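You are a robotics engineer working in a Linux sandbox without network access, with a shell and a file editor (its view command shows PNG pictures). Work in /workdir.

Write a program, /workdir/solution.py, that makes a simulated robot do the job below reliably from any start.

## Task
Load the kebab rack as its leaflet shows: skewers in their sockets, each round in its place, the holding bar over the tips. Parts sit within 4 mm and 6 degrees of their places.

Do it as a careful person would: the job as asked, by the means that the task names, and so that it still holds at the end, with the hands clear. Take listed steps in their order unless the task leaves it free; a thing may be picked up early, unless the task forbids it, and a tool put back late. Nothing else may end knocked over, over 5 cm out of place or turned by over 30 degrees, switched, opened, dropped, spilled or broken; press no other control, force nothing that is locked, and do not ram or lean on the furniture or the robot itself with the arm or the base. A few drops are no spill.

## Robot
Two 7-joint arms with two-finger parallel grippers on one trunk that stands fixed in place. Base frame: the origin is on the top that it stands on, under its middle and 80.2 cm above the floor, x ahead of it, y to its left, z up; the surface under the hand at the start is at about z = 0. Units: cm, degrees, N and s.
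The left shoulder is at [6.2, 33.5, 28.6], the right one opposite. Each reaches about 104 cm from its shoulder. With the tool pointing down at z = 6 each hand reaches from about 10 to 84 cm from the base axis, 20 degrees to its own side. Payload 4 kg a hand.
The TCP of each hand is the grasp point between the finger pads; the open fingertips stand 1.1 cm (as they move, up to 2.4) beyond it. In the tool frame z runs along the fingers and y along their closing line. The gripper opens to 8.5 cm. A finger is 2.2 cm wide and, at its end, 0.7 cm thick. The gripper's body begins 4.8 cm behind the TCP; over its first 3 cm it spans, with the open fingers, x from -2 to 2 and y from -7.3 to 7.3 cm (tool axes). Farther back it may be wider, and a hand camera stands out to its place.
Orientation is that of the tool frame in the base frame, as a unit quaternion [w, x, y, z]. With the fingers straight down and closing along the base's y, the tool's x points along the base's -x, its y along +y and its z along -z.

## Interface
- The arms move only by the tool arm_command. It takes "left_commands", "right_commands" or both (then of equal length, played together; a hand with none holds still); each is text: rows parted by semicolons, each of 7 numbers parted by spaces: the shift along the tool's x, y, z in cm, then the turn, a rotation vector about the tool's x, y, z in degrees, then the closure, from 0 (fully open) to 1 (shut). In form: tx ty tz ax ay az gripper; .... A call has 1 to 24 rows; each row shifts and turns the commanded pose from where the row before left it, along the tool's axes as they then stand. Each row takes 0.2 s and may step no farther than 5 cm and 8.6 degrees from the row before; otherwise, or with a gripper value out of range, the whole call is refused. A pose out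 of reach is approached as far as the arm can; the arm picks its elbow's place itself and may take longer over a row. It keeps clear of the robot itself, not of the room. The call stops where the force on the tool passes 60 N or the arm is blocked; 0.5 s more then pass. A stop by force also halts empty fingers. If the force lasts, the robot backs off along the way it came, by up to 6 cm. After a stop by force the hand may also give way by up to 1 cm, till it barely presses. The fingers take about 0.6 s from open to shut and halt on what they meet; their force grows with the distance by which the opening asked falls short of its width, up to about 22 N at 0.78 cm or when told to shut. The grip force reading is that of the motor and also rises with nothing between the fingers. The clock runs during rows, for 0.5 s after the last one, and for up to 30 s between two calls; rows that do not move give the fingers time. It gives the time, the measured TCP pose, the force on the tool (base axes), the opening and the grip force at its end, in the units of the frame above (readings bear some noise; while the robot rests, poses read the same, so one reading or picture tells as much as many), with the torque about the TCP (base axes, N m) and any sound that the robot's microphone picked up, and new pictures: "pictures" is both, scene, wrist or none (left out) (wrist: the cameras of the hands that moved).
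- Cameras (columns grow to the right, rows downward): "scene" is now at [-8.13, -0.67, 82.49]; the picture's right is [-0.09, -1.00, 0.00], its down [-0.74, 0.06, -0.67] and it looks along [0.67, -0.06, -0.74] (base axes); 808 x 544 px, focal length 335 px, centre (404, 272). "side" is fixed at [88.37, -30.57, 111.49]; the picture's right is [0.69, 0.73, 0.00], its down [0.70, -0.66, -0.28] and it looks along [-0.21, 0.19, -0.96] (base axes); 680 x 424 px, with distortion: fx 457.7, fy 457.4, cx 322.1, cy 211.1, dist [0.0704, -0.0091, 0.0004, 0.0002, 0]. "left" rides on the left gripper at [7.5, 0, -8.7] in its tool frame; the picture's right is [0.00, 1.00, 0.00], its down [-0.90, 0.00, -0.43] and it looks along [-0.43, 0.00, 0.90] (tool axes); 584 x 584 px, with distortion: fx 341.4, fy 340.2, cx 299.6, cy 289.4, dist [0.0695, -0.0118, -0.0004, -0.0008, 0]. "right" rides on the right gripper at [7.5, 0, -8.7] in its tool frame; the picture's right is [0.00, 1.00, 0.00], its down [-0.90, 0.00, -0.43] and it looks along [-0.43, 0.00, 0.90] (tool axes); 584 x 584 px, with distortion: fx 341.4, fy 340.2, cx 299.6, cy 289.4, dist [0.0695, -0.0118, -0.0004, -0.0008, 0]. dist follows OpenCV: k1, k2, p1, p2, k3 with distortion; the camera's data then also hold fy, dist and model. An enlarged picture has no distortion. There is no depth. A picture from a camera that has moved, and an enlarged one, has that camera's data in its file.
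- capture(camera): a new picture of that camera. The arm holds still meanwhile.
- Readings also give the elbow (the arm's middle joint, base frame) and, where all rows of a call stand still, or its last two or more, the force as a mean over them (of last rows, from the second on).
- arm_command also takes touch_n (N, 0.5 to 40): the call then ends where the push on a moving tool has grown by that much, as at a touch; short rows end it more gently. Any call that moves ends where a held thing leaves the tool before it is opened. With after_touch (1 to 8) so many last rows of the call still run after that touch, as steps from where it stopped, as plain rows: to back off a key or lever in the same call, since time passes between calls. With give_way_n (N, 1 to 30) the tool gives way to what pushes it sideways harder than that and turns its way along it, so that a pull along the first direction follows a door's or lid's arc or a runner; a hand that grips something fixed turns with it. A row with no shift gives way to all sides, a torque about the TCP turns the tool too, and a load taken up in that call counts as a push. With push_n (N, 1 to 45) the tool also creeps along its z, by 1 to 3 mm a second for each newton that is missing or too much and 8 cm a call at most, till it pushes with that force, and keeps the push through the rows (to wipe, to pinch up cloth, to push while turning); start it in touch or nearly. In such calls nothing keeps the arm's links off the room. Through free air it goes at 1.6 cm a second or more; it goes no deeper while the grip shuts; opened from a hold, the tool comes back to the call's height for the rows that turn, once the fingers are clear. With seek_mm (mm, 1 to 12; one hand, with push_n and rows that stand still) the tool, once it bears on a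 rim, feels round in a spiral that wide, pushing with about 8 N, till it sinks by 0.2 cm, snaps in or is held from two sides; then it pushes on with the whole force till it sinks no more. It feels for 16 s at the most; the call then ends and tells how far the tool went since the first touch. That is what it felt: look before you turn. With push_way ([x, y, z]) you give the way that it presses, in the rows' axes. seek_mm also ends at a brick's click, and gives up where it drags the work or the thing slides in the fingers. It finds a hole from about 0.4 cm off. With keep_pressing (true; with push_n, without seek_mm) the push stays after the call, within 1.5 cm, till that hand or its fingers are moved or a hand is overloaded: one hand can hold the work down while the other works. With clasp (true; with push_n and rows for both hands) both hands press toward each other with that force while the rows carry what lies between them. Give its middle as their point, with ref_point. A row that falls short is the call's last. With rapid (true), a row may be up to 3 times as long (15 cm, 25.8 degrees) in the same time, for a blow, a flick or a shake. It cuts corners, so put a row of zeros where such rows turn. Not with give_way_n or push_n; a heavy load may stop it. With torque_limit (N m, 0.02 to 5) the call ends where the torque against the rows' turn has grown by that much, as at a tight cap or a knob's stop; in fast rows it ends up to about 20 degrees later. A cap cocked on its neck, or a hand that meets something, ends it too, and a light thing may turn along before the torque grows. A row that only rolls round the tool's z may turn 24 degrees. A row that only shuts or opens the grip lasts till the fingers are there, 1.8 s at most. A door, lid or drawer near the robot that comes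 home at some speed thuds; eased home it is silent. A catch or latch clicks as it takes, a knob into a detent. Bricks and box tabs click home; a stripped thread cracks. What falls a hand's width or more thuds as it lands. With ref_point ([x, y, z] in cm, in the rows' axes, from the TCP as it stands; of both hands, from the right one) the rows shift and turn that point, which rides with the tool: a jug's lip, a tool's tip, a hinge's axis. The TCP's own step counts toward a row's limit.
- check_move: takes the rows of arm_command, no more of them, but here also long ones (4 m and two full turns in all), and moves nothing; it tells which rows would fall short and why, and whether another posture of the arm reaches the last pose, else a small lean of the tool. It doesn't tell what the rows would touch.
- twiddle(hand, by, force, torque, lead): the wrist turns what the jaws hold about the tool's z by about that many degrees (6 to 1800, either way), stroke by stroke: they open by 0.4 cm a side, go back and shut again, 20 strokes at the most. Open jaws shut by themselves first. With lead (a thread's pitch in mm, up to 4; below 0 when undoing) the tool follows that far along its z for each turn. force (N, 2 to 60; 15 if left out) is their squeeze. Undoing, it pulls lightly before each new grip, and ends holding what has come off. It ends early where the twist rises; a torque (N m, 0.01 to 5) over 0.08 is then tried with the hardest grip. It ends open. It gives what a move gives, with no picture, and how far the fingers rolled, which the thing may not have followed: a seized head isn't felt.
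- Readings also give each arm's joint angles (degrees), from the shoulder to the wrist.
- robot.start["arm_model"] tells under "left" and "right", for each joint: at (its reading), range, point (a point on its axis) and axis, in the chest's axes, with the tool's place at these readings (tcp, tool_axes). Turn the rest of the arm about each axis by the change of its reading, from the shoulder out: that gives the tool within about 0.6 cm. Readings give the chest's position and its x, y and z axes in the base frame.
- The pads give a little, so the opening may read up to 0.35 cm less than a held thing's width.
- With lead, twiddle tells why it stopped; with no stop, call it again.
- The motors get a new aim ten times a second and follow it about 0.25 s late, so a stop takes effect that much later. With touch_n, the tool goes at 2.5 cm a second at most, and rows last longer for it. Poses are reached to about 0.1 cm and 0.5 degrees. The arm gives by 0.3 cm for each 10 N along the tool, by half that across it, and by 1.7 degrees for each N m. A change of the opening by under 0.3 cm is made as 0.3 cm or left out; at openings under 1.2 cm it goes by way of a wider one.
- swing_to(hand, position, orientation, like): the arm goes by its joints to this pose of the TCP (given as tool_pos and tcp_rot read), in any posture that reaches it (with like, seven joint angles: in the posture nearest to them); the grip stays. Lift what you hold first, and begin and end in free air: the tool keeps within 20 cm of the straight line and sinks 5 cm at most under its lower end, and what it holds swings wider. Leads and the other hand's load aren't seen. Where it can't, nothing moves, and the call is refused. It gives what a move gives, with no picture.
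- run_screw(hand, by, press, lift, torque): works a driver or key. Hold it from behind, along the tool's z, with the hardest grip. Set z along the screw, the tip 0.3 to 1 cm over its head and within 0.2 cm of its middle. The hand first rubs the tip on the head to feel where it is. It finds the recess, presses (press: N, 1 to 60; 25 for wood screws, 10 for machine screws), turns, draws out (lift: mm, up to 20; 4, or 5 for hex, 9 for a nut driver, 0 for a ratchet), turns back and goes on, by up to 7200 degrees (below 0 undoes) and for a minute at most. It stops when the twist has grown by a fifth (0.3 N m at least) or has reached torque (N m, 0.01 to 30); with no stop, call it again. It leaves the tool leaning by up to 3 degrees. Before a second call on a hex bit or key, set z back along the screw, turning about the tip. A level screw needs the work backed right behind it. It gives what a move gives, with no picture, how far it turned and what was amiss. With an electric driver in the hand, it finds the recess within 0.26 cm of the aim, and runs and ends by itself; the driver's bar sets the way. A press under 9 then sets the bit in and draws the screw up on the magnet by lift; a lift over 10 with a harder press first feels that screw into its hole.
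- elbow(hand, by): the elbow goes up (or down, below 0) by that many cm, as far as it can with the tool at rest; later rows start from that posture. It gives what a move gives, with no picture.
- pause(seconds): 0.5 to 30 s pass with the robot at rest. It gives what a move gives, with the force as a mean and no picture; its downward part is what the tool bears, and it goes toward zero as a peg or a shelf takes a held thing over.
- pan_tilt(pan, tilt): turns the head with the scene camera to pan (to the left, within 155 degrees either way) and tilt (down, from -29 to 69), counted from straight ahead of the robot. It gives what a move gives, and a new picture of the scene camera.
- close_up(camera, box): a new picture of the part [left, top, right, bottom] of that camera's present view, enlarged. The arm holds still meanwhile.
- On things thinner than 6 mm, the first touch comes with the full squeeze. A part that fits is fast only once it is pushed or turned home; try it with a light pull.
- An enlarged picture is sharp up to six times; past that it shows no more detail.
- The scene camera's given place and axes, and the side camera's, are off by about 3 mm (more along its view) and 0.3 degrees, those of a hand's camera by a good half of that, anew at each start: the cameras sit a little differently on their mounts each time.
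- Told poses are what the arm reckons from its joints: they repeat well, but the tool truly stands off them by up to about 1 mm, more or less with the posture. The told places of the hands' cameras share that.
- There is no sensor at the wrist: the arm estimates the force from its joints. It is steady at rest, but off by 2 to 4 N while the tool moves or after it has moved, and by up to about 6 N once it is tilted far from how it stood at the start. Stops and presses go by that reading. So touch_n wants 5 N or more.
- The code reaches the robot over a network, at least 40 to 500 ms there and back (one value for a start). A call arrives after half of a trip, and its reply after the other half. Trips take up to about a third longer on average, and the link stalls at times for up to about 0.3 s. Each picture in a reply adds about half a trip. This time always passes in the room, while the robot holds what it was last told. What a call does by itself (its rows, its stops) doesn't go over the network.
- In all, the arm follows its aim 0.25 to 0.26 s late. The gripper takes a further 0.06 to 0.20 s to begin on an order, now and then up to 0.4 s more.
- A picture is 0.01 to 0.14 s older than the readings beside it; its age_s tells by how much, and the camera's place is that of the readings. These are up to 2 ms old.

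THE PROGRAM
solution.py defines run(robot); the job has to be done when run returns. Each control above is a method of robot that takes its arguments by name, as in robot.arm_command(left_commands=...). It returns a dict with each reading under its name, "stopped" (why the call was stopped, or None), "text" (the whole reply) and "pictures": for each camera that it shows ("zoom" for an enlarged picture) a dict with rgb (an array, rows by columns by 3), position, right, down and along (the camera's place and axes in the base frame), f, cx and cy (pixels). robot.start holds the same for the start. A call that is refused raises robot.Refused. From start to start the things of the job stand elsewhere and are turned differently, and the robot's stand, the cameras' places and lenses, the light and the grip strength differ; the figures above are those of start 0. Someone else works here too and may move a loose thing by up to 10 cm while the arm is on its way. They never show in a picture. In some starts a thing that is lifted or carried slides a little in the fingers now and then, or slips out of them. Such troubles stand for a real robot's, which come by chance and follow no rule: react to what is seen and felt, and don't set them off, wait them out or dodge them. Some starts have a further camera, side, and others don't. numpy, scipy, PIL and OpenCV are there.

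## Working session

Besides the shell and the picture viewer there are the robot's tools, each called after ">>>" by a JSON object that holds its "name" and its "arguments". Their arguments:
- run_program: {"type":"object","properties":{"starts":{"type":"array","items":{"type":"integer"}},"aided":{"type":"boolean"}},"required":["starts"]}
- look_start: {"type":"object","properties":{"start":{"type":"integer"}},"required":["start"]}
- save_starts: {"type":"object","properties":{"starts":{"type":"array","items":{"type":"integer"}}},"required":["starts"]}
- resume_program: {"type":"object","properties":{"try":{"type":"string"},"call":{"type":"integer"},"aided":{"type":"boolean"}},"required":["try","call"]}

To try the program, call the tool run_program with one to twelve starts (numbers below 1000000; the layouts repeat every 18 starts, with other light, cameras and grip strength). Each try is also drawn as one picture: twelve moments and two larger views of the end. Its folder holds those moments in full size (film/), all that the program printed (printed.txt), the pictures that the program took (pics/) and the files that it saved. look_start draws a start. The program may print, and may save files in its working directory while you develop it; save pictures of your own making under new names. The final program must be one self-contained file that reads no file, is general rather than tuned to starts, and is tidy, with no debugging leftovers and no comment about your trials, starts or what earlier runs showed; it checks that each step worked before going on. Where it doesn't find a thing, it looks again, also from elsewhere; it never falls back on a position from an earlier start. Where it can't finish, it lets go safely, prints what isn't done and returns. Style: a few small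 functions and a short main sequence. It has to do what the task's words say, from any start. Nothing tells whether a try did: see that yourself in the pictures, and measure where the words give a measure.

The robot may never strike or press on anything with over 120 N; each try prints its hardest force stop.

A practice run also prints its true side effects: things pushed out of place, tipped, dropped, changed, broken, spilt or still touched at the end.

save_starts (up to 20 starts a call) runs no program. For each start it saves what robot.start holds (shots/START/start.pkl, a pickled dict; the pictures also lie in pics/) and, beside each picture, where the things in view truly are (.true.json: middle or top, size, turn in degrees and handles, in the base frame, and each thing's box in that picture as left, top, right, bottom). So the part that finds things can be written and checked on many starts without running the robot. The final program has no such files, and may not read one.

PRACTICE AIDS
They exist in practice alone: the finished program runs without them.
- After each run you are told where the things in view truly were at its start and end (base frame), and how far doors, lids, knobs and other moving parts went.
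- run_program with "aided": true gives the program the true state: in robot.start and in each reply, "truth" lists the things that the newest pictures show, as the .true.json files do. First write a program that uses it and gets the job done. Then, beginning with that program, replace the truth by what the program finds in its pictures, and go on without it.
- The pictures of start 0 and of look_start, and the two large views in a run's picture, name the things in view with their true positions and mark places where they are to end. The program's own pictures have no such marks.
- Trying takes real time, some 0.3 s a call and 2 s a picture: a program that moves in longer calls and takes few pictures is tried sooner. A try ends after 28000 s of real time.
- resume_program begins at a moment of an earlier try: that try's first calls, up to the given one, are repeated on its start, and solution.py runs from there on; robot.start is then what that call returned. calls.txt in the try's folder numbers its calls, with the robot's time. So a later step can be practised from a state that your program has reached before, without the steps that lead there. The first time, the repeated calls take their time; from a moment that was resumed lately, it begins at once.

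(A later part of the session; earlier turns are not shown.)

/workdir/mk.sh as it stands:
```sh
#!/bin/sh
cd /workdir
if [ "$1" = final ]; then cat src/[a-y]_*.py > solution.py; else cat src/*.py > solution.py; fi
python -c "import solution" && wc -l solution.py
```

```bash
cd /workdir && cat src/c_arm.py src/d_bench.py
```

```text
def facing(heading, lean=0.0):
    """Fingers down, the camera on the side of heading, and the fingertips swung that way by lean."""
    return spin(heading) @ frame(turn=(0, -lean, 0)) @ frame(turn=(180, 0, 0))


class Arm:
    """One arm: pose is that of its tool, load the thing that it holds, in the tool frame."""

    UPPER, FORE, HAND = 42.1, 31.4, 31.0
    ELBOW_UP = [-14, 10, 0, 85, 0, 85, 44]

    def __init__(self, robot, name):
        self.robot, self.name, self.side = robot, name, 1 if name == "left" else -1
        self.shoulder = np.add(robot.start["chest position"], robot.start["arm_model"][name]["point"][1])
        self.home = frame((40, 46 * self.side, 38)) @ facing(-30 * self.side)
        self.width, self.load = 8.5, None
        self.read(robot.start)

    def read(self, reply):
        self.pose = frame(reply[self.name + "_tool_pos"])
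        self.pose[:3, :3] = Rotation.from_quat(np.roll(reply[self.name + "_tcp_rot"], -1)).as_matrix()
        self.opening = reply[self.name + "_opening"]
        return reply

    def ease(self, tool):
        """Degrees left to the nearest joint's end at this pose, with the elbow up; below 0 out of reach."""
        wrist = tool[:3, 3] - self.HAND * tool[:3, 2] - self.shoulder
        span = np.linalg.norm(wrist)
        if not 24.5 < span < self.UPPER + self.FORE:
            return -1.0
        bend = np.degrees(np.arccos((span ** 2 - self.UPPER ** 2 - self.FORE ** 2) / (2 * self.UPPER * self.FORE)))
        dip = np.arccos((span ** 2 + self.FORE ** 2 - self.UPPER ** 2) / (2 * span * self.FORE))
        fore = np.cos(dip) * wrist / span - np.sin(dip) * unit(UP - wrist * wrist[2] / span ** 2)
        pitch = np.degrees(np.arccos(fore @ tool[:3, 2]))
        roll = np.degrees(np.arccos(np.clip(-unit(np.cross(fore, tool[:3, 2])) @ tool[:3, 1], -1, 1)))
        return min(bend - 12, 145 - bend, 117 - pitch, pitch - 10, (165 - roll) / 2)

    def heading(self, tool):
        """The tool's heading, counted so that a turn from one heading to another never passes the wrist's stop."""
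        out = azimuth(tool[:3, 3] - self.HAND * tool[:3, 2] - self.shoulder)
        return out + wrap(azimuth(tool[:3, 1]) + 90 - out)

    def path(self, goals, step):
        """Poses along straight lines from the tool through the goals."""
        poses = [self.pose]
        for b in goals:
            a = poses[-1]
            heading, swing, shift = self.heading(a), self.heading(b) - self.heading(a), b[:3, 3] - a[:3, 3]
            tip = turn_of(between(spin(-heading) @ a, spin(-heading - swing) @ b))
            count = int(max(np.linalg.norm(shift) / step, (abs(swing) + np.linalg.norm(tip)) / 7.5)) + 1
            poses += [frame(a[:3, 3] + t * shift) @ spin(t * swing) @ frame(-a[:3, 3]) @ a @ frame(turn=t * tip)
                      for t in np.arange(1, count + 1) / count] + [b]
        return poses

    def go(self, *goals, step=3.0, **options):
        """Moves through the goals; tells whether it got there. A load that has left the fingers is forgotten."""
        poses, closure = self.path(goals, step)[:-1], 1 - self.width / 8.5
        rows = [" ".join(f"{value:.4f}" for value in (*move[:3, 3], *turn_of(move), closure))
                for move in map(between, poses, poses[1:])]
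        for i in range(0, len(rows), 24):
            reply = self.read(self.robot.arm_command(**{self.name + "_commands": "; ".join(rows[i:i + 24])}, **options))
            if self.load and self.opening < 0.5 * THICKNESS[self.load.kind]:
                self.load = None
            if reply["stopped"] or np.linalg.norm((poses[min(i + 24, len(rows))] - self.pose)[:3, 3]) > 1.5:
                return False
        return True

    def jaws(self, width):
        self.width, self.load = width, None
        self.go(self.pose)

    def rise(self, height):
        """Goes straight up toward that height, as far as the arm reaches with ease."""
        tops = [raised(self.pose, by) for by in np.arange(height - self.pose[2, 3], 0, -1.0)]
        self.go(next((top for top in tops if self.ease(top) > 4), self.pose), step=2.0)

    def swing_home(self):
        quaternion = np.roll(Rotation.from_matrix(self.home[:3, :3]).as_quat(), 1).tolist()
        self.read(self.robot.swing_to(hand=self.name, position=self.home[:3, 3].tolist(), orientation=quaternion,
                                      like=self.ELBOW_UP))

    def look(self, box=None):
        reply = self.robot.close_up(camera=self.name, box=box) if box else self.robot.capture(camera=self.name)
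        hiding = [(hand_shape(self.opening - 0.15 * (self.opening > 1))[:9], self.pose)]
        return View(reply["pictures"]["zoom" if box else self.name], hiding)


class Bench:
    """What is known of the table: the board, the rack with what is on it, the loose things, and the room left free."""

    def __init__(self, robot):
        self.robot, self.arms = robot, [Arm(robot, "left"), Arm(robot, "right")]
        self.board = self.rack = None
        self.loaded, self.loose, self.fixtures = list(SHAPES["rack"]), [], [np.zeros((0, 3))]
        self.wanted, self.ruled_out = Counter(kind for kind, _ in SLOTS), []

    def head_view(self, box=None):
        reply = self.robot.close_up(camera="scene", box=box) if box else self.robot.capture(camera="scene")
        return View(reply["pictures"]["zoom" if box else "scene"])

    def find_board(self):
        """Finds the blue board; its frame has y along it and x away from the robot."""
        places = grid(60, 90, 0.5) + [65, 0, BOARD_Z]
        for pan in (None, 0, 45, -45):
            if pan is not None:
                self.robot.pan_tilt(pan=pan, tilt=48)
            view = self.head_view()
            blue = np.uint8(view.sample(view.masks["board"], view.project(places)) > 0.5).reshape(241, -1)
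            _, labels = cv2.connectedComponents(cv2.morphologyEx(blue, cv2.MORPH_OPEN, np.ones((5, 5))))
            patch = places[labels.ravel() == np.bincount(labels.ravel(), blue.ravel()).argmax()]
            centre, size, angle = cv2.minAreaRect(np.float32(patch[:, :2]))
            if 70 < max(size) < 110 and view.shows(patch, ()).all():
                self.board = outward(frame((*centre, 0), (angle + 90 * (size[0] > size[1])) * UP))
                self.half = np.sort(size) / 2
                self.note_clutter(view)
                return
        raise Mishap("the board is not in sight")

    def note_clutter(self, view):
        """Whatever isn't bare table behind the board, the leaflet above all, is kept clear of."""
        points = apply(self.board, [(-self.half[0] - back, y, z) for back in range(2, 30, 2) for y in range(-60, 61, 2)
                                    for z in range(1, 26, 2) if z < 2 * back])
        bare = cv2.erode(cv2.medianBlur(view.masks["wood"] + view.masks["board"], 3), np.ones((3, 3)))
        self.fixtures.append(points[view.sample(bare, view.project(points)) < 0.5])

    def sightings(self):
        """Batches of views of the board, each with the margin round it to search: from the head, then from the hands."""
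        self.park()
        whole, stations = self.head_view(), np.array([0, -0.62, 0.62]) * self.half[1]
        tiles = [self.head_view(whole.box(apply(self.board, corners([block(-24, 20, y - 26, y + 26, 0, 7)])))) for y in stations]
        yield tiles, 3
        yield tiles + [whole], 15
        for y in np.linspace(-0.75, 0.75, 4) * self.half[1]:
            yield [self.look_down(apply(self.board, (0, y, 0)))], 15

    def survey(self, kinds):
        """Finds the rack and the loose things of these kinds, looking from more places while any are missing."""
        found = {kind: [] for kind in kinds}
        for views, margin in self.sightings():
            places = apply(self.board, grid(*(self.half + margin), 0.5))
            if self.rack is None and not self.find_rack(views, places):
                continue
            for view in views:
                view.hiding.append((self.loaded, self.rack))
            for kind, matches in list(found.items()):
                matches += [(score, pose) for view in views for score, pose in view.spot(kind, attitudes(kind)[:1 if kind == "skewer" and margin < 5 else None], places)
                            if not any(other.kind == kind and apart(other.pose, pose) < 2 for other in self.ruled_out)]
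                things = [Thing(kind, pose) for pose in distinct(matches)[:self.wanted[kind]]]
                self.loose = [thing for thing in self.loose if thing.kind != kind] + things
                if len(things) == self.wanted[kind]:
                    del found[kind]
            if not found:
                break
        if self.rack is None:
            raise Mishap("the rack is not in sight")

    def find_rack(self, views, places):
        """Finds the rack in these views, and then again from close by."""
        for rough in (outward(pose) for view in views for pose in distinct(view.spot("rack", attitudes("rack"), places))):
            close = self.look_down(rough[:3, 3])
            score, rack = close.locate("rack", [frame(-rough[:3, 3]) @ rough], rough[:3, 3], 2.5)
            if score > SURE["rack"]:
                self.rack = rack
                return True
        return False

    def review(self, view, thing):
        """Measures a loose thing and its neighbours anew in a hand's view; gives that thing as it now lies."""
        near = thing.pose[:3, 3]
        levels = dict.fromkeys(self.floor(np.vstack([near, near + grid(3, 3, 3)])))
        poses = [raised(pose, level - BOARD_Z) for level in levels for pose in attitudes(thing.kind)]
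        self.loose = [other for other in self.loose if other is not thing]
        score, pose = view.locate(thing.kind, poses, near, 3)
        if score < SURE[thing.kind]:
            self.ruled_out.append(thing)
            raise Mishap(f"the {thing.kind} is not where it was")
        for i, (kind, old) in enumerate(self.loose):
            if apart(old, pose) < 12:
                score, new = view.locate(kind, [frame(-old[:3, 3] * (1 - UP)) @ old], old[:3, 3], 2)
                self.loose[i] = Thing(kind, new if score > SURE[kind] else old)
        self.loose.append(Thing(thing.kind, pose))
        return self.loose[-1]

    def look_down(self, point):
        """A hand's view of the board about that point, from well above everything."""
        options = [(min(arm.ease(tool), 35) - apart(tool, arm.pose) / 20, arm, tool) for arm in self.arms
                   for heading in range(0, 360, 20)
                   for tool in [frame(point * (1 - UP) + 26 * UP) @ facing(heading, 25) @ frame((-10, 0, -3))]]
        _, arm, tool = max(options, key=first)
        self.travel(arm, tool, 8.5)
        return arm.look()

    def obstacles(self, arm, near, reach, but=None):
        """Points on all that stands within reach of the pose near, other than this arm and the thing but."""
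        other = self.arms[arm is self.arms[0]]
        things = [(resting(*thing), thing.pose) for thing in self.loose if thing is not but] + [(hand_shape(8.5), other.home)]
        things += [] if self.rack is None else [(self.loaded, self.rack)]
        points = np.vstack(self.fixtures + [apply(pose, surface(shape)) for shape, pose in things])
        return points[np.linalg.norm(points[:, :2] - near[:2, 3], axis=1) < reach]

    def floor(self, points, margin=0.0):
        """The height of the table, the board (taken wider by the margin) or the tray under each point."""
        def over(pose, half):
            return np.all(abs(apply(np.linalg.inv(pose), points)[:, :2]) < half, 1)

        return np.maximum(BOARD_Z * over(self.board, self.half + margin), TRAY_Z * over(self.rack, (6, 15)))

    def over_floor(self, tool, width):
        """The tool's pose, raised as far as it takes to keep the hand off the floor."""
        points = apply(tool, corners(hand_shape(width)))
        return raised(tool, max(0, (self.floor(points, 2) + 0.15 - points[:, 2]).max()))

    def travel(self, arm, goal, width=None):
        """Takes the hand and its load to the goal by the shortest of some ways that is in reach and clear of everything."""
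        self.park(but=arm)
        arm.width = width or arm.width
        load, line = arm.load, arm.path([goal], 1.0)
        points = self.obstacles(arm, line[len(line) // 2], apart(arm.pose, goal) / 2 + 32)
        tree, across = cKDTree(points), unit(np.cross(UP, (goal - arm.pose)[:3, 3]))
        shapes = [(hand_shape(max(arm.width, arm.opening)), np.eye(4))] + ([(SHAPES[load.kind], load.pose)] if load else [])

        def margin(tool):
            near = points[tree.query_ball_point(apply(tool, (0, 0, -7)), 21)]
            room = min(distance(shape, tool @ pose, near).min(initial=9) for shape, pose in shapes)
            return min(room / 2, arm.ease(tool) / 10)

        def length(way):
            return np.linalg.norm(np.diff([pose[:3, 3] for pose in (arm.pose, *way)], axis=0), axis=1).sum()

        ends = min(1, margin(arm.pose), margin(goal))
        ways = [[frame(side * across + max(0, top - pose[2, 3]) * UP) @ pose for pose in (line[i], line[-1 - j])] + [goal]
                for i, j in product((0, len(line) // 4, len(line) // 2 - 1), repeat=2)
                for top in (0, 17, 21, 24, 28, 33) for side in (0, -6, 6)]
        for least, way in product((0.9 * ends - 0.05, min(0.3, ends - 0.3)), sorted(ways, key=length)):
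            if all(margin(tool) > least for tool in arm.path(way, 1.5)):
                if arm.go(*way) and arm.load is load:
                    return
                raise Mishap(f"the {load.kind} has left the fingers" if arm.load is not load else "the arm was stopped")
        raise Mishap("there is no clear way")

    def park(self, but=None):
        for arm in self.arms:
            if arm is not but and apart(arm.pose, arm.home) + abs(arm.pose - arm.home)[2, 3] > 2:
                self.travel(arm, arm.home, 8.5)
                arm.swing_home()

    def holds(self, view, kind, slot):
        """Whether the view shows a thing of this kind in this slot of the rack."""
        view.hiding.append((self.loaded, self.rack))
        score, pose = view.fit(SHAPES[kind], self.rack @ slot, slack(kind, slot))
        return score > 0.7 * SURE[kind] and np.linalg.norm((pose - self.rack @ slot)[:3, 3]) < 0.8

    def add(self, kind, slot):
        """Notes that a thing now sits in this slot of the rack."""
        self.loaded += [(x, y + slot[1, 3], *section, low + slot[2, 3], high + slot[2, 3]) for x, y, *section, low, high in SHAPES[kind]]
        self.wanted[kind] -= 1
        self.ruled_out = []


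def outward(pose):
    """The same pose, or its half turn: the one whose x points away from the robot."""
    return pose @ spin(180 * (pose[:2, 0] @ pose[:2, 3] < 0))


def distinct(matches):
    """The poses of the matches, the best first, without those that repeat a better one."""
    poses = []
    for _, pose in sorted(matches, key=first, reverse=True):
        if all(apart(pose, other) > 2.5 for other in poses):
            poses.append(pose)
    return poses
```

```bash
cd /workdir && cat src/e_steps.py src/z_debug.py x_drop.py
```

```text
def grip_of(kind, height, lean):
    """The tool's pose in the frame of the thing that it grips at this height and with this lean."""
    return frame(height * UP) @ facing(90, lean) @ frame(-HANDLING[kind].pad * UP)


def hover_over(kind, tool, goal):
    """Where the tool waits over the goal, a little aside, so that its camera sees both the load and the goal."""
    how = HANDLING[kind]
    return frame(spin(azimuth(tool[:3, 1]) + 90)[:3, :2] @ how.aside) @ raised(tool, how.hover - goal[2, 3])


def comfort(arm, tools, room):
    """Up to about 1, the more so with joints and hand far from their limits; below 0 where it won't do."""
    ease = min(map(arm.ease, tools))
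    return min((ease - 3) / 25, (room - 0.25) / 1.5, 1) + ease / 500 * (ease > 3 and room > 0.25)


def grasps(bench, arm, thing, grip):
    """The comfort of each way to take the thing with this grip, and the turn of the thing's frame that goes with it."""
    how, points = HANDLING[thing.kind], bench.obstacles(arm, thing.pose, 30, but=thing)
    for flip, angle in product((0,) if thing.kind == "skewer" else (0, 180), how.angles):
        twist = frame(turn=(0, flip, 0)) @ spin(angle)
        tool = thing.pose @ twist @ grip
        if tool[2, 2] < -0.5 and arm.ease(tool) > 0:
            lifted = bench.over_floor(tool, how.width)
            room = distance(hand_shape(how.width), lifted, points).min(initial=9)
            askew, shallow = abs(tool[2, 1]), (lifted - tool)[2, 3] / (2.4 - how.pad)
            yield comfort(arm, [lifted, raised(lifted, LOOK)], room) * max(0, 1 - 2 * askew - shallow ** 2), twist


def seats(bench, arm, kind, grip, goal, slide):
    """The comfort of each way to bring a gripped thing to the goal, its pose there, and how far above it to let go."""
    points, hand = bench.obstacles(arm, goal, 30), hand_shape(HANDLING[kind].width - 0.7)
    for angle in HANDLING[kind].angles:
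        tool = goal @ spin(angle) @ grip
        for drop in np.arange(0, slide + 0.01, 0.4) if arm.ease(tool) > 0 else ():
            room = distance(hand, raised(tool, drop), points).min(initial=9)
            if room > 0.6:
                tools = [tool, hover_over(kind, tool, goal), raised(tool, HANDLING[kind].hover - goal[2, 3])]
                yield comfort(arm, tools, room + slide) * (1 - drop / 10), spin(angle), drop
                break


def free_spots(bench, kind):
    """Poses in which a thing can be put down on the board, near the rack."""
    points = bench.obstacles(bench.arms[0], bench.rack, 60)
    poses = [frame(spot) @ frame(-bench.rack[:3, 3]) @ bench.rack @ HANDLING[kind].lying
             for spot in sorted(apply(bench.board, grid(*(bench.half - 6), 6)), key=lambda spot: apart(frame(spot), bench.rack))]
    shape = SHAPES[kind] if kind == "bar" else [tube(9 if kind == "skewer" else 2, -2, 2)]
    return [pose for pose in poses if distance(shape, pose, points).min(initial=9) > 3
            and distance([block(-6, 6, -15, 15, 0, 9)], bench.rack, pose[:3, 3]) > 3][:6]


def plans(bench, thing, goals, grips, direct):
    """The score and plan of each way to take the thing to one of these goals."""
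    for arm, (rank, hold) in product(bench.arms, enumerate(grips)):
        grip = grip_of(thing.kind, *hold)
        ease, twist = max(grasps(bench, arm, thing, grip), key=first, default=(0, None))
        for goal in goals if ease > 0 else ():
            for seat, turn, drop in seats(bench, arm, thing.kind, grip, goal, 6 * (direct and thing.kind in ROUNDS)):
                score = min(ease, seat) + 0.3 * (ease + seat) - 0.1 * rank - apart(thing.pose, arm.home) / 150
                if seat > 0:
                    yield score, Plan(arm, thing, twist, grip, between(bench.rack, goal) @ turn, drop, direct)


def make_plan(bench, kind, slot):
    """The best way to take the nearest such thing to its slot, or else to a spot from where that can be done."""
    how, things = HANDLING[kind], [thing for thing in bench.loose if thing.kind == kind]
    for thing in sorted(things, key=lambda thing: apart(thing.pose, bench.rack)):
        options = (list(plans(bench, thing, [bench.rack @ slot], how.grips, True))
                   or list(plans(bench, thing, free_spots(bench, kind), how.grips + how.odd_grips, False)))
        if options:
            return max(options, key=first)[1]
    raise Mishap(f"no {kind} is in reach" if things else f"no {kind} is in sight")


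def pick(bench, plan):
    """Looks at the thing from above and takes it. Tells whether it did; if it lies otherwise than planned, it only notes that."""
    arm, (kind, pose), width = plan.arm, plan.thing, HANDLING[plan.thing.kind].width
    bench.travel(arm, raised(pose @ plan.twist @ plan.grip, LOOK), width)
    thing = _, seen = bench.review(arm.look(), plan.thing)
    _, twist = max(((np.trace((seen @ twist @ plan.grip)[:3, :3].T @ arm.pose[:3, :3]), twist)
                    for ease, twist in grasps(bench, arm, thing, plan.grip) if ease > 0), key=first, default=(0, None))
    if twist is None or np.linalg.norm(turn_of(between(arm.pose, seen @ twist @ plan.grip))) > 15:
        return False
    tool = bench.over_floor(seen @ twist @ plan.grip, width)
    if not (arm.go(raised(tool, LOOK - 1), raised(tool, HANDLING[kind].near)) and arm.go(tool, touch_n=8)):
        raise Mishap(f"the fingers met something beside the {kind}")
    score, now = arm.look().fit(resting(kind, seen), seen, slack(kind, seen))
    if score < 0.7 * SURE[kind] or apart(now, seen) > 0.6:
        raise Mishap(f"the {kind} has moved")
    arm.jaws(0)
    if abs(arm.opening - THICKNESS[kind]) > 0.1 * THICKNESS[kind] + 0.1:
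        arm.jaws(width)
        raise Mishap(f"the fingers missed the {kind}")
    bench.loose = [other for other in bench.loose if other is not thing]
    bench.fixtures += [apply(seen, surface(resting(kind, seen)[3:]))] if resting(kind, seen) is SHAPES["held up"] else []
    arm.load = Thing(kind, between(arm.pose, now @ twist))
    if not arm.go(raised(arm.pose, 4), step=1.0) or not arm.load:
        raise Mishap(f"the {kind} did not come up")
    return True


def sight(bench, arm, slot):
    """Measures the load and the rack from where the hand is, with one camera, so that its errors cancel."""
    kind, view = arm.load.kind, arm.look()
    shape, pose, fine = SHAPES[kind], arm.pose @ arm.load.pose, np.array([0.12, 0.12, 0.01, 0.01, 0.01, 0.01])
    close = view if kind == "bar" else arm.look(view.box(apply(pose, corners(shape)[:, None] + grid(0.7, 0.7, 1.4)).reshape(-1, 3)))
    score, pose = max((close.fit(shape, pose, play(kind) * wider, tries=30) for wider in (1, 2.5)), key=first)
    if score < 0.5 * SURE[kind]:
        raise Mishap(f"the {kind} can't be made out in the fingers")
    if kind in ROUNDS:
        pose = close.fit(HOLE, pose, fine)[1]
    arm.load = Thing(kind, between(arm.pose, pose))
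    view.hiding.append((shape, pose))
    score, bench.rack = view.fit(bench.loaded, bench.rack, slack("rack", bench.rack))
    if score < 0.7 * SURE["rack"]:
        bench.rack = None
        raise Mishap("the rack is not where it was")
    mates = [prism for prism in bench.loaded if prism[6] > HANDLING[kind].entry - 3 and (kind == "bar" or prism[1] == slot[1, 3])]
    return view.fit(mates, bench.rack, fine)[1]


def lower(arm, goal, drop):
    """Feels the load down onto the goal, trying all round it; tells whether it is on, or has left the fingers."""
    how, tool = HANDLING[arm.load.kind], goal @ np.linalg.inv(arm.load.pose)
    entry = how.entry - goal[2, 3]
    clear = arm.go(raised(tool, entry + 1.7))
    for shift in (0 * UP, *(how.give * spin(angle)[:3, 0] for angle in (0, 180, 60, 240, 120, 300))):
        aim = frame(shift) @ tool
        if not (clear and arm.load and arm.go(raised(aim, entry + 0.6), step=0.5, touch_n=9)):
            break
        if arm.go(raised(aim, entry - 1.5), step=0.2, touch_n=7):
            arm.go(raised(aim, drop + 0.1), step=0.5, touch_n=7)
            return True
        clear = arm.go(raised(aim, entry + 0.9), step=0.7)
    return not arm.load


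def place(bench, plan, slot):
    """Brings the load into its slot, lets go and checks that it sits there."""
    arm, kind, how = plan.arm, plan.thing.kind, HANDLING[plan.thing.kind]
    for _ in range(3):
        goal = bench.rack @ plan.goal
        bench.travel(arm, hover_over(kind, goal @ np.linalg.inv(arm.load.pose), goal))
        if lower(arm, sight(bench, arm, slot) @ plan.goal, plan.drop):
            arm.jaws(how.width - 0.7)
        arm.rise((goal @ plan.grip)[2, 3] + how.hover - goal[2, 3])
        if not arm.load:
            break
    if arm.load or not bench.holds(arm.look(), kind, slot):
        raise Mishap(f"the {kind} does not sit in its place")


def put_down(bench, arm, goal):
    """Sets the load down on the board at the goal."""
    kind = arm.load.kind
    tool = bench.over_floor(goal @ np.linalg.inv(arm.load.pose), HANDLING[kind].width)
    bench.travel(arm, raised(tool, 5))
    arm.go(raised(tool, -0.2), touch_n=6)
    arm.jaws(HANDLING[kind].width)
    arm.rise(tool[2, 3] + LOOK)
    bench.loose.append(Thing(kind, goal))


def let_go(bench):
    """Frees both hands: a load goes onto the board, and the hands up and out of the way."""
    for arm in bench.arms:
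        arm.rise(19)
        if arm.load and bench.board is not None:
            kind, grip = arm.load.kind, np.linalg.inv(arm.load.pose)
            goals = [(ease, spot @ turn) for spot in free_spots(bench, kind) for ease, turn, _ in seats(bench, arm, kind, grip, spot, 0)]
            put_down(bench, arm, max(goals, key=first)[1])
            arm.rise(19)
    bench.park()


def fill(bench, kind, slot):
    """Fills one slot of the rack; after a mishap it takes stock and tries again."""
    mishaps = 0
    for _ in range(12):
        try:
            plan = make_plan(bench, kind, slot)
            if not pick(bench, plan):
                continue
            if plan.direct:
                place(bench, plan, slot)
                return bench.add(kind, slot)
            put_down(bench, plan.arm, bench.rack @ plan.goal)
        except Mishap as mishap:
            print(f"Trying again: {mishap}.")
            mishaps += 1
            let_go(bench)
            bench.survey([kind])
    raise Mishap(f"the {kind} could not be placed")


def run(robot):
    bench, to_do = Bench(robot), list(SLOTS)
    try:
        for arm in bench.arms:
            arm.rise(40)
            arm.swing_home()
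        bench.find_board()
        bench.survey(bench.wanted)
        while to_do:
            fill(bench, *to_do[0])
            to_do.pop(0)
        bench.park()
        print("The rack is loaded.")
    except (Mishap, robot.Refused) as trouble:
        print(f"Stopped, as {trouble}. Not placed:", ", ".join(kind for kind, _ in to_do) or "nothing")
        with suppress(Mishap, robot.Refused):
            let_go(bench)


# ---------------- development only
import pickle, time, traceback
_N=[0]; _LAST={}; _T0=time.process_time()
np.set_printoptions(precision=2,suppress=True,linewidth=200)
_BRIEF=[]; _print=print; _LOG=open('log.txt','w')
def _say(*a): _print(f"[{_LAST.get('clock',0):.0f}|{_LAST.get('calls',0)}]",*a,file=_LOG,flush=True)
def print(*a): _say(*a); _print(f"[{_LAST.get('clock',0):.0f}]",*a)
class _Spy:
    def __init__(s,r): s.r=r; s.start=r.start; s.Refused=r.Refused
    def __getattr__(s,name):
        def call(**k):
            rep=getattr(s.r,name)(**k); _LAST['calls']=_LAST.get('calls',0)+1
            if 'clock' in rep: _LAST['clock']=rep['clock']; _LAST['rep']=rep
            if rep.get('pictures'):
                _LAST['truth']=rep.get('truth',[]); _N[0]+=1
                for cam,p in rep['pictures'].items():
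                    o=dict(p,truth=_LAST['truth'],cam=k.get('camera'),**{q:w for q,w in _LAST['rep'].items() if q.endswith(('_pos','_rot','_opening'))}); o['rgb']=cv2.imencode('.png',p['rgb'])[1]
                    pickle.dump(o,open(f'{_N[0]:03d}.pkl','wb'))
            ex=[l for l in rep['text'].split('\n') if any(w in l for w in ('reach','sound','hear','thud','left the'))]
            if rep.get('stopped') or ex:
                h='left' if 'left_commands' in k else 'right'
                _say('   !',name,h,rep['stopped'],ex,rep[h+'_tool_pos'],rep[h+'_ft_force'],'open',rep[h+'_opening'],np.round(rep[h+'_joint angles']))
            return rep
        return call
def _true(kind,pose):
    c=[t for t in _LAST.get('truth',[]) if kind in t['name']]
    if not c: return ''
    mid=apply(pose,(0,0,{'skewer':4.2,'rack':7.6}.get(kind,0)))
    t=min(c,key=lambda t:np.linalg.norm(t['centre']-mid))
    return f"err {mid-t['centre']} truetilt {t['tilt']}"+(f" yawerr {wrap(2*(azimuth(pose[:3,1])-t['yaw']))/2:.1f}" if kind in('bar','rack') else '')
def _tilt(p): return np.degrees(np.arccos(min(1,abs(p[2,2]))))
def _kind(shape): return next((k for k,v in SHAPES.items() if v is shape),'hole' if shape is HOLE else 'rack' if shape[0]==SHAPES['rack'][0] else 'mates').replace('held up','skewer')
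_depth=[0]
def _wrap(owner,name,show,quiet=False):
    f=owner[name] if isinstance(owner,dict) else getattr(owner,name)
    def g(*a,**k):
        _depth[0]+=quiet; t=time.process_time()
        try: out=f(*a,**k)
        finally: _depth[0]-=quiet
        if not _depth[0]: show(out,time.process_time()-t,*a,**k)
        return out
    if isinstance(owner,dict): owner[name]=g
    else: setattr(owner,name,g)
_wrap(View,'fit',lambda o,t,v,shape,pose,*a,**k:_say(f'  fit #{_N[0]}',_kind(shape),f'{o[0]:.2f} moved',between(pose,o[1])[:3,3],f'tilt {_tilt(o[1]):.1f}',_true(_kind(shape),o[1])))
_wrap(View,'locate',lambda o,t,v,kind,*a,**k:_say(f'  locate #{_N[0]}',kind,f'{o[0]:.2f}',o[1][:3,3],f'tilt {_tilt(o[1]):.0f}',_true(kind,o[1])),True)
_wrap(View,'spot',lambda o,t,v,kind,*a,**k:o and _LAST['clock']>60 and _say(f'  spot {kind} {t:.0f}s',*[f'{s:.2f}{p[:2,3].round(1)}t{_tilt(p):.0f}' for s,p in o]),True)
_wrap(Bench,'survey',lambda o,t,b,*a,**k:_say(f'survey {t:.0f}s',len(b.loose),'of',sum(b.wanted.values())))
_wrap(globals(),'make_plan',lambda p,t,*a:_say(f'PLAN {t:.0f}s',p.thing.kind,p.thing.pose[:3,3],p.arm.name,'lean %.0f'%_tilt(p.grip),'h %.0f'%azimuth((p.thing.pose@p.twist@p.grip)[:3,0]),'-> %.0f'%azimuth((a[0].rack@p.goal@p.grip)[:3,0]),p.goal[:3,3],'drop %.1f'%p.drop,'' if p.direct else 'PUT DOWN'))
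_wrap(globals(),'lower',lambda o,t,arm,goal,drop:_say('  lower',o,'off',between(goal,arm.pose@arm.load.pose)[:3,3] if arm.load else None,'F',_LAST['rep'][arm.name+'_ft_force'],'open',arm.opening,'J',np.round(_LAST['rep'][arm.name+'_joint angles'])))
_fill=fill; _dead=set(); _let_go=let_go; _MIS=[0]
class _Skip(Exception): pass
def let_go(bench):
    _let_go(bench); _MIS[0]+=1
    if _MIS[0]>2: raise _Skip
def fill(bench,kind,slot):
    _MIS[0]=0
    if kind!='skewer' and (slot[1,3] in _dead or kind=='bar' and _dead): return
    try: _fill(bench,kind,slot)
    except _Skip:
        _say('SKIP',kind); _dead.add(slot[1,3]); bench.wanted[kind]-=1; bench.survey([kind])
_run=run
def run(robot):
    try: _run(_Spy(robot))
    except Exception: print(traceback.format_exc())
    _say('cpu',round(time.process_time()-_T0))

_DROP=[None]
_Spy_get=_Spy.__getattr__
def _get(s,name):
    call=_Spy_get(s,name)
    def c2(**k):
        if name=='arm_command' and _DROP[0]:
            key=[q for q in k if q.endswith('commands')][0]; rows=k[key].split('; '); rng,w=_DROP[0]; _DROP[0]=None
            n=int(rng.integers(min(5,len(rows)-1),len(rows))); rows=rows[:n+3]
            k[key]='; '.join(r if i<n else ' '.join(r.split()[:6]+[str(1-w/8.5)]) for i,r in enumerate(rows))
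            rep=call(**k); return dict(rep,stopped='dropped')
        return call(**k)
    return c2
_Spy.__getattr__=_get
def _run(robot):
    rng=np.random.default_rng(int(abs(robot.start['left_tool_pos'][0])*100))
    bench=Bench(robot)
    for arm in bench.arms: arm.rise(40); arm.swing_home()
    bench.find_board(); bench.survey(bench.wanted); D=[]
    seq=[(0,1),(1,0),(2,1),(4,0),(7,1),(3,1),(5,1),(6,1),(9,1),(11,1),(12,1)]
    for i,drop in seq:
        kind,slot=SLOTS[i]
        try:
            if not drop: _fill(bench,kind,slot); continue
            plan=make_plan(bench,kind,slot)
            if not pick(bench,plan):
                plan=make_plan(bench,kind,slot)
                if not pick(bench,plan): continue
            goal=bench.rack@plan.goal; arm=plan.arm; _DROP[0]=(rng,THICKNESS[kind]+1.2)
            bench.travel(arm,hover_over(kind,goal@np.linalg.inv(arm.load.pose),goal))
        except Mishap as m:
            _say('mishap',m); _DROP[0]=None
        if not drop: continue
        try:
            at=plan.arm.pose[:3,3].copy(); plan.arm.load=None; bench.wanted[kind]-=1
            _let_go(bench); n0=_N[0]; next(bench.sightings())
            T={}
            for n in range(n0+1,_N[0]+1):
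                for t in pickle.load(open(f'{n:03d}.pkl','rb'))['truth']: T[t['name'],tuple(t['centre'])]=t
            old={(t['name'],tuple(t['centre'])) for n in range(1,n0+1) for t in pickle.load(open(f'{n:03d}.pkl','rb'))['truth']}
            new=[t for k,t in T.items() if k not in old and kind in t['name']]
            print('DROP',kind,'from',at.round(0),[(t['centre'],t.get('tilt')) for t in new])
            if new: bench.look_down(np.array(new[0]['centre'])); D.append((kind,n0,_N[0],new[0],at))
            pickle.dump(D,open('drops.pk','wb'))
        except Mishap as m: print('mishap',m)
```

```bash
cd /workdir && cat dev.py fake.py show.py; ls runs; nproc; free -g
```

```text
import pickle,glob,cv2,numpy as np,time,json
exec(''.join(open(f).read() for f in sorted(glob.glob('/workdir/src/[a-y]_*.py'))))
np.set_printoptions(precision=2,suppress=True,linewidth=160)
def L(f):
    p=pickle.load(open(f,'rb'))
    if p['rgb'].ndim<3: p['rgb']=cv2.imdecode(p['rgb'],1)
    return p
def draw(v,items,crop=None,size=440,label=''):
    im=v.camera['rgb'][:,:,::-1]
    uvs=[v.project(apply(pose,v.visible(shape,pose,v.hiding)[0])) for shape,pose in items]
    allv=np.vstack(uvs) if uvs else np.zeros((0,2))
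    if crop is None:
        if len(allv)==0: allv=np.array([[0,0],im.shape[1::-1]])
        c=(allv.min(0)+allv.max(0))/2; h=max((allv.max(0)-allv.min(0)).max()/2*1.25,20); crop=(c[0]-h,c[1]-h,2*h,2*h)
    s=size/crop[2]
    M=np.array([[s,0,-(crop[0]-.5)*s-.5],[0,s,-(crop[1]-.5)*s-.5]])
    out=cv2.warpAffine(im,M,(size,int(crop[3]*s)),flags=cv2.INTER_CUBIC)
    for k,uv in enumerate(uvs):
        for p in (uv-crop[:2])*s-.5: cv2.circle(out,(int(p[0]*16),int(p[1]*16)),18,[(0,0,255),(0,255,0),(255,0,255)][k%3],-1,cv2.LINE_AA,4)
    cv2.putText(out,label,(3,14),0,0.45,(0,255,255),1,cv2.LINE_AA)
    return out
def sheet(tiles,f,cols=4):
    h=max(t.shape[0] for t in tiles); w=max(t.shape[1] for t in tiles)
    W=np.zeros((h*((len(tiles)+cols-1)//cols),w*cols,3),np.uint8)
    for i,t in enumerate(tiles): W[i//cols*h:i//cols*h+t.shape[0],i%cols*w:i%cols*w+t.shape[1]]=t
    cv2.imwrite(f,W)
def tilt(p): return np.degrees(np.arccos(min(1,abs(p[2,2]))))
def toolpose(p,h=None):
    h=h or p['cam']; P=frame(p[h+'_tool_pos']); P[:3,:3]=Rotation.from_quat(np.roll(p[h+'_tcp_rot'],-1)).as_matrix(); return P
def handview(p):
    o=p[p['cam']+'_opening']; return View(p,[(hand_shape(o-0.15*(o>1))[:9],toolpose(p))])
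def truerack(run):
    for f in sorted(glob.glob(f'/workdir/runs/{run}/*.pkl')):
        for t in pickle.load(open(f,'rb'))['truth']:
            if t['name']=='kebab rack': return outward(frame((*t['centre'][:2],0),(t['yaw']-90)*UP))
def loaded(p,rack):
    sh=list(SHAPES['rack'])
    for kind,slot in SLOTS:
        c=apply(rack@slot,(0,0,4.2*(kind=='skewer')))
        if any(kind in t['name'] and np.linalg.norm(t['centre']-c)<0.6 for t in p['truth']):
            sh+=[(x,y+slot[1,3],*s,lo+slot[2,3],hi+slot[2,3]) for x,y,*s,lo,hi in SHAPES[kind]]
    return sh
from dev import *
class FakeRobot:
    def __init__(s,n): s.start=pickle.load(open(f'shots/{n%18}/start.pkl','rb'))
def bench_for(run,n):
    p=L(f'runs/{run}/{n:03d}.pkl'); b=Bench(FakeRobot(int(run.split('start')[1])))
    b.rack=truerack(run); b.board=b.rack@frame((0.5,0,0)); b.half=np.array([18.5,45]); b.loaded=loaded(p,b.rack)
    for a in b.arms: a.pose=a.home
    b.fixtures+=[apply(b.rack@frame((9,y,3.6)),surface([tube(1.3,-2.6,-0.2)])) for y in (23,30,37)]
    v=View(L(f'runs/{run}/001.pkl')); b.note_clutter(v)
    for t in p['truth']:
        k=next((k for k in [*ROUNDS,'bar'] if k in t['name']),None)
        if k and t['tilt']<3 and t['centre'][2]<3: b.loose.append(Thing(k,frame(t['centre'],(t['yaw']-90)*UP)))
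    return b,p
def showplan(b,p):
    g=p.thing.pose@p.twist@p.grip; s=b.rack@p.goal@p.grip
    return f"{p.arm.name} grip {p.grip[:3,3]} lean {tilt(p.grip):.0f} pick h{azimuth(g[:3,1])+90:.0f} t{tilt(g):.0f} put h{azimuth(s[:3,1])+90:.0f} t{tilt(s):.0f} {p.goal[:3,3]} direct {p.direct}"
import sys
from dev import *
d=sys.argv[1]; ims=[]
for n in sys.argv[3:]:
    p=L(f'runs/{d}/{int(n):03d}.pkl'); im=p['rgb'][:,:,::-1].copy(); cv2.putText(im,n,(4,16),0,0.6,(0,255,255),1,cv2.LINE_AA); ims.append(im)
sheet(ims,'v/show.png',int(sys.argv[2]))
002_start0
003_start14
004_start14
005_start4
006_start4
007_start4
008_start14
009_start14
010_start14
011_start14
012_start0
012_start1
012_start11
012_start12
012_start13
012_start16
012_start17
012_start2
012_start5
012_start6
012_start8
012_start9
013_start14
014_start14
015_start14
016_start14
017_start0
017_start12
017_start13
017_start5
018_start1
018_start12
019_start19
019_start24
019_start31
019_start35
2
               total        used        free      shared  buff/cache   available
Mem:               3           0           3           0           0           3
Swap:              0           0           0
```

```bash
cd /workdir && ./mk.sh && ls runs/019_start35 runs/019_start35/pics | head -40 && python show.py 019_start35 2 1 2 3 4 && cat runs/019_start35/log.txt
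```

```text
919 solution.py
runs/019_start35:
001.pkl
002.pkl
003.pkl
004.pkl
005.pkl
006.pkl
007.pkl
calls.txt
film
film.png
log.txt
pics
printed.txt
solution.py

runs/019_start35/pics:
000_left.json
000_left.png
000_right.json
000_right.png
000_scene.json
000_scene.png
000_side.json
000_side.png
007_scene.json
007_scene.png
008_scene.json
008_scene.png
009_scene.json
009_scene.png
010_scene.json
010_scene.png
011_scene.json
011_scene.png
012_scene.json
012_scene.png
013_scene.json
013_scene.png
[23|11] Traceback (most recent call last):
  File "solution.py", line 917, in run
    try: _run(_Spy(robot))
         ~~~~^^^^^^^^^^^^^
  File "solution.py", line 938, in _run
    bench.find_board(); bench.survey(bench.wanted); D=[]
    ~~~~~~~~~~~~~~~~^^
  File "solution.py", line 482, in find_board
    raise Mishap("the board is not in sight")
<run_path>.Mishap: the board is not in sight

[23|11] cpu 1
```

View /workdir/v/show.png

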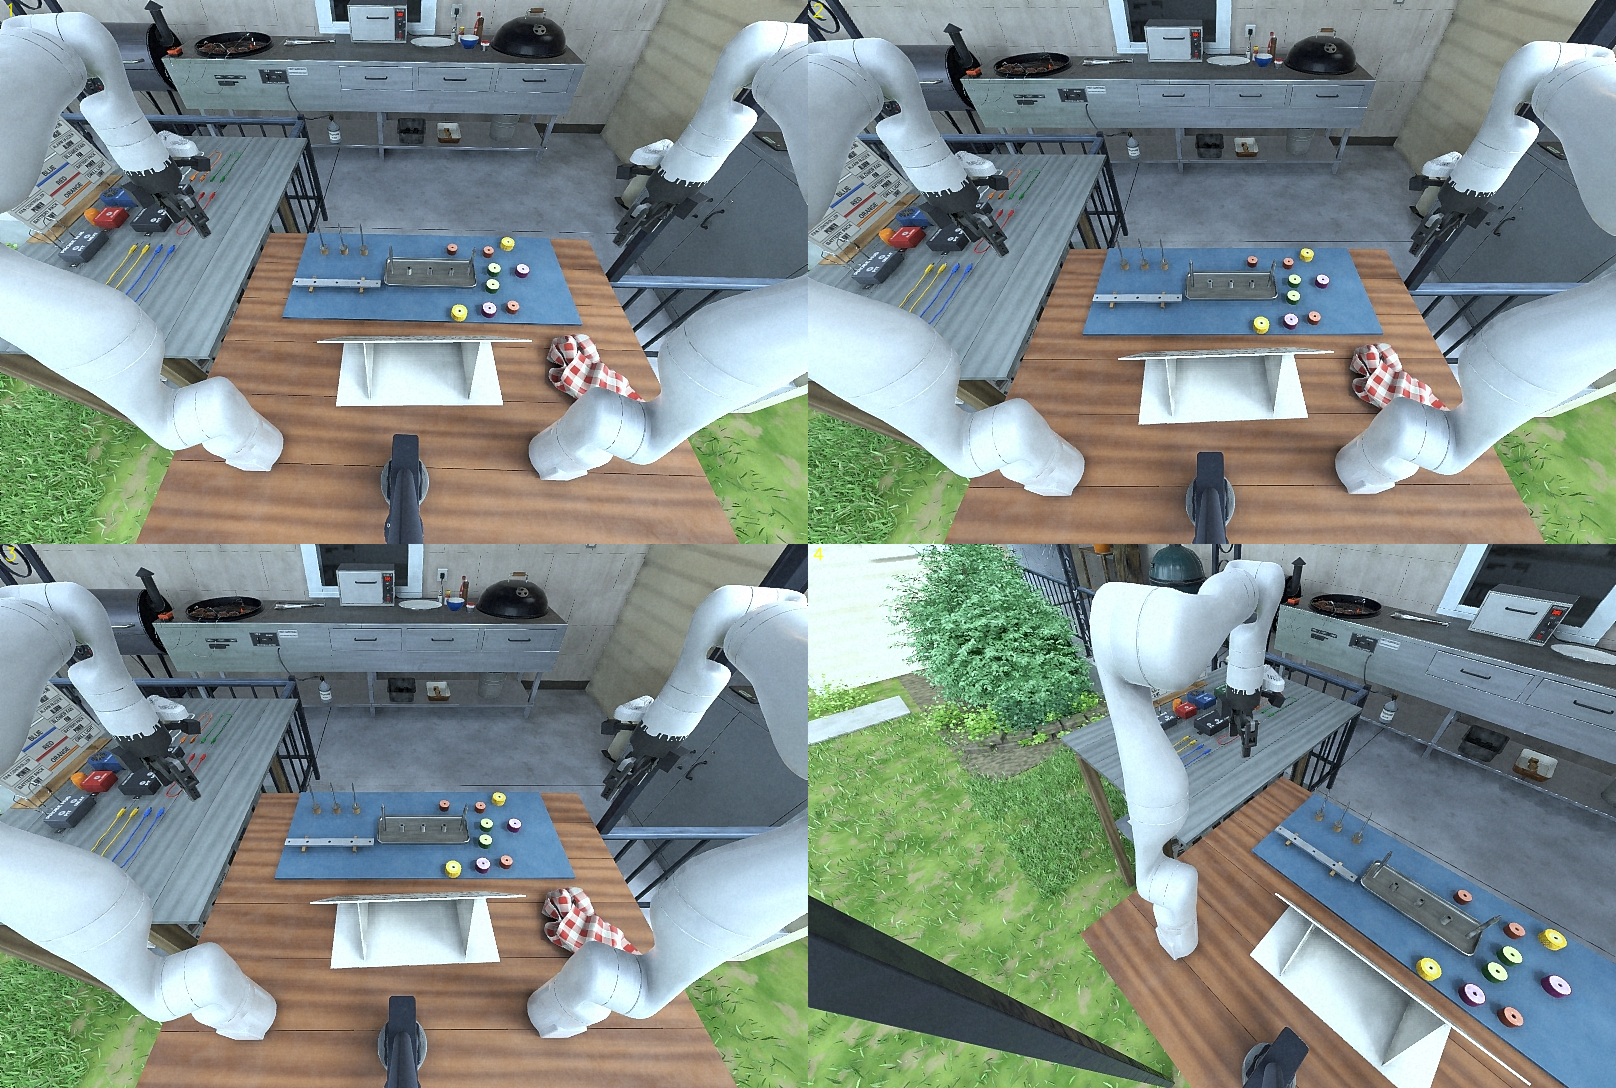

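>>> {"name": "save_starts", "arguments": {"starts": [100,101,102,103,104,105,106,107,108,109,110,111,112,113,114,115,116,117,118,119]}}

```text
shots/100: start.pkl, pics/000_scene.true.json, pics/000_right.true.json, pics/000_left.true.json, pics/000_side.true.json
shots/101: start.pkl, pics/000_scene.true.json, pics/000_right.true.json, pics/000_left.true.json, pics/000_side.true.json
shots/102: start.pkl, pics/000_scene.true.json, pics/000_right.true.json, pics/000_left.true.json, pics/000_side.true.json
shots/103: start.pkl, pics/000_scene.true.json, pics/000_right.true.json, pics/000_left.true.json, pics/000_side.true.json
shots/104: start.pkl, pics/000_scene.true.json, pics/000_right.true.json, pics/000_left.true.json, pics/000_side.true.json
shots/105: start.pkl, pics/000_scene.true.json, pics/000_right.true.json, pics/000_left.true.json, pics/000_side.true.json
shots/106: start.pkl, pics/000_scene.true.json, pics/000_right.true.json, pics/000_left.true.json, pics/000_side.true.json
shots/107: start.pkl, pics/000_scene.true.json, pics/000_right.true.json, pics/000_left.true.json, pics/000_side.true.json
shots/108: start.pkl, pics/000_scene.true.json, pics/000_right.true.json, pics/000_left.true.json, pics/000_side.true.json
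shots/109: start.pkl, pics/000_scene.true.json, pics/000_right.true.json, pics/000_left.true.json, pics/000_side.true.json
shots/110: start.pkl, pics/000_scene.true.json, pics/000_right.true.json, pics/000_left.true.json, pics/000_side.true.json
shots/111: start.pkl, pics/000_scene.true.json, pics/000_right.true.json, pics/000_left.true.json, pics/000_side.true.json
shots/112: start.pkl, pics/000_scene.true.json, pics/000_right.true.json, pics/000_left.true.json, pics/000_side.true.json
shots/113: start.pkl, pics/000_scene.true.json, pics/000_right.true.json, pics/000_left.true.json, pics/000_side.true.json
shots/114: start.pkl, pics/000_scene.true.json, pics/000_right.true.json, pics/000_left.true.json, pics/000_side.true.json
shots/115: start.pkl, pics/000_scene.true.json, pics/000_right.true.json, pics/000_left.true.json, pics/000_side.true.json
shots/116: start.pkl, pics/000_scene.true.json, pics/000_right.true.json, pics/000_left.true.json, pics/000_side.true.json
shots/117: start.pkl, pics/000_scene.true.json, pics/000_right.true.json, pics/000_left.true.json, pics/000_side.true.json
shots/118: start.pkl, pics/000_scene.true.json, pics/000_right.true.json, pics/000_left.true.json, pics/000_side.true.json
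shots/119: start.pkl, pics/000_scene.true.json, pics/000_right.true.json, pics/000_left.true.json, pics/000_side.true.json
```

>>> {"name": "save_starts", "arguments": {"starts": [120,121,122,123,124,125,126,127,128,129,130,131,132,133,134,135,136,137,138,139]}}

```text
shots/120: start.pkl, pics/000_scene.true.json, pics/000_right.true.json, pics/000_left.true.json, pics/000_side.true.json
shots/121: start.pkl, pics/000_scene.true.json, pics/000_right.true.json, pics/000_left.true.json, pics/000_side.true.json
shots/122: start.pkl, pics/000_scene.true.json, pics/000_right.true.json, pics/000_left.true.json, pics/000_side.true.json
shots/123: start.pkl, pics/000_scene.true.json, pics/000_right.true.json, pics/000_left.true.json, pics/000_side.true.json
shots/124: start.pkl, pics/000_scene.true.json, pics/000_right.true.json, pics/000_left.true.json, pics/000_side.true.json
shots/125: start.pkl, pics/000_scene.true.json, pics/000_right.true.json, pics/000_left.true.json, pics/000_side.true.json
shots/126: start.pkl, pics/000_scene.true.json, pics/000_right.true.json, pics/000_left.true.json, pics/000_side.true.json
shots/127: start.pkl, pics/000_scene.true.json, pics/000_right.true.json, pics/000_left.true.json, pics/000_side.true.json
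shots/128: start.pkl, pics/000_scene.true.json, pics/000_right.true.json, pics/000_left.true.json, pics/000_side.true.json
shots/129: start.pkl, pics/000_scene.true.json, pics/000_right.true.json, pics/000_left.true.json, pics/000_side.true.json
shots/130: start.pkl, pics/000_scene.true.json, pics/000_right.true.json, pics/000_left.true.json, pics/000_side.true.json
shots/131: start.pkl, pics/000_scene.true.json, pics/000_right.true.json, pics/000_left.true.json, pics/000_side.true.json
shots/132: start.pkl, pics/000_scene.true.json, pics/000_right.true.json, pics/000_left.true.json, pics/000_side.true.json
shots/133: start.pkl, pics/000_scene.true.json, pics/000_right.true.json, pics/000_left.true.json, pics/000_side.true.json
shots/134: start.pkl, pics/000_scene.true.json, pics/000_right.true.json, pics/000_left.true.json, pics/000_side.true.json
shots/135: start.pkl, pics/000_scene.true.json, pics/000_right.true.json, pics/000_left.true.json, pics/000_side.true.json
shots/136: start.pkl, pics/000_scene.true.json, pics/000_right.true.json, pics/000_left.true.json, pics/000_side.true.json
shots/137: start.pkl, pics/000_scene.true.json, pics/000_right.true.json, pics/000_left.true.json, pics/000_side.true.json
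shots/138: start.pkl, pics/000_scene.true.json, pics/000_right.true.json, pics/000_left.true.json, pics/000_side.true.json
shots/139: start.pkl, pics/000_scene.true.json, pics/000_right.true.json, pics/000_left.true.json, pics/000_side.true.json
```

>>> {"name": "save_starts", "arguments": {"starts": [140,141,142,143,144,145,146,147,148,149,150,151,152,153,154,155,156,157,158,35]}}

```text
shots/140: start.pkl, pics/000_scene.true.json, pics/000_right.true.json, pics/000_left.true.json, pics/000_side.true.json
shots/141: start.pkl, pics/000_scene.true.json, pics/000_right.true.json, pics/000_left.true.json, pics/000_side.true.json
shots/142: start.pkl, pics/000_scene.true.json, pics/000_right.true.json, pics/000_left.true.json, pics/000_side.true.json
shots/143: start.pkl, pics/000_scene.true.json, pics/000_right.true.json, pics/000_left.true.json, pics/000_side.true.json
shots/144: start.pkl, pics/000_scene.true.json, pics/000_right.true.json, pics/000_left.true.json, pics/000_side.true.json
shots/145: start.pkl, pics/000_scene.true.json, pics/000_right.true.json, pics/000_left.true.json, pics/000_side.true.json
shots/146: start.pkl, pics/000_scene.true.json, pics/000_right.true.json, pics/000_left.true.json, pics/000_side.true.json
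shots/147: start.pkl, pics/000_scene.true.json, pics/000_right.true.json, pics/000_left.true.json, pics/000_side.true.json
shots/148: start.pkl, pics/000_scene.true.json, pics/000_right.true.json, pics/000_left.true.json, pics/000_side.true.json
shots/149: start.pkl, pics/000_scene.true.json, pics/000_right.true.json, pics/000_left.true.json, pics/000_side.true.json
shots/150: start.pkl, pics/000_scene.true.json, pics/000_right.true.json, pics/000_left.true.json, pics/000_side.true.json
shots/151: start.pkl, pics/000_scene.true.json, pics/000_right.true.json, pics/000_left.true.json, pics/000_side.true.json
shots/152: start.pkl, pics/000_scene.true.json, pics/000_right.true.json, pics/000_left.true.json, pics/000_side.true.json
shots/153: start.pkl, pics/000_scene.true.json, pics/000_right.true.json, pics/000_left.true.json, pics/000_side.true.json
shots/154: start.pkl, pics/000_scene.true.json, pics/000_right.true.json, pics/000_left.true.json, pics/000_side.true.json
shots/155: start.pkl, pics/000_scene.true.json, pics/000_right.true.json, pics/000_left.true.json, pics/000_side.true.json
shots/156: start.pkl, pics/000_scene.true.json, pics/000_right.true.json, pics/000_left.true.json, pics/000_side.true.json
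shots/157: start.pkl, pics/000_scene.true.json, pics/000_right.true.json, pics/000_left.true.json, pics/000_side.true.json
shots/158: start.pkl, pics/000_scene.true.json, pics/000_right.true.json, pics/000_left.true.json, pics/000_side.true.json
shots/35: start.pkl, pics/000_scene.true.json, pics/000_right.true.json, pics/000_left.true.json, pics/000_side.true.json
```

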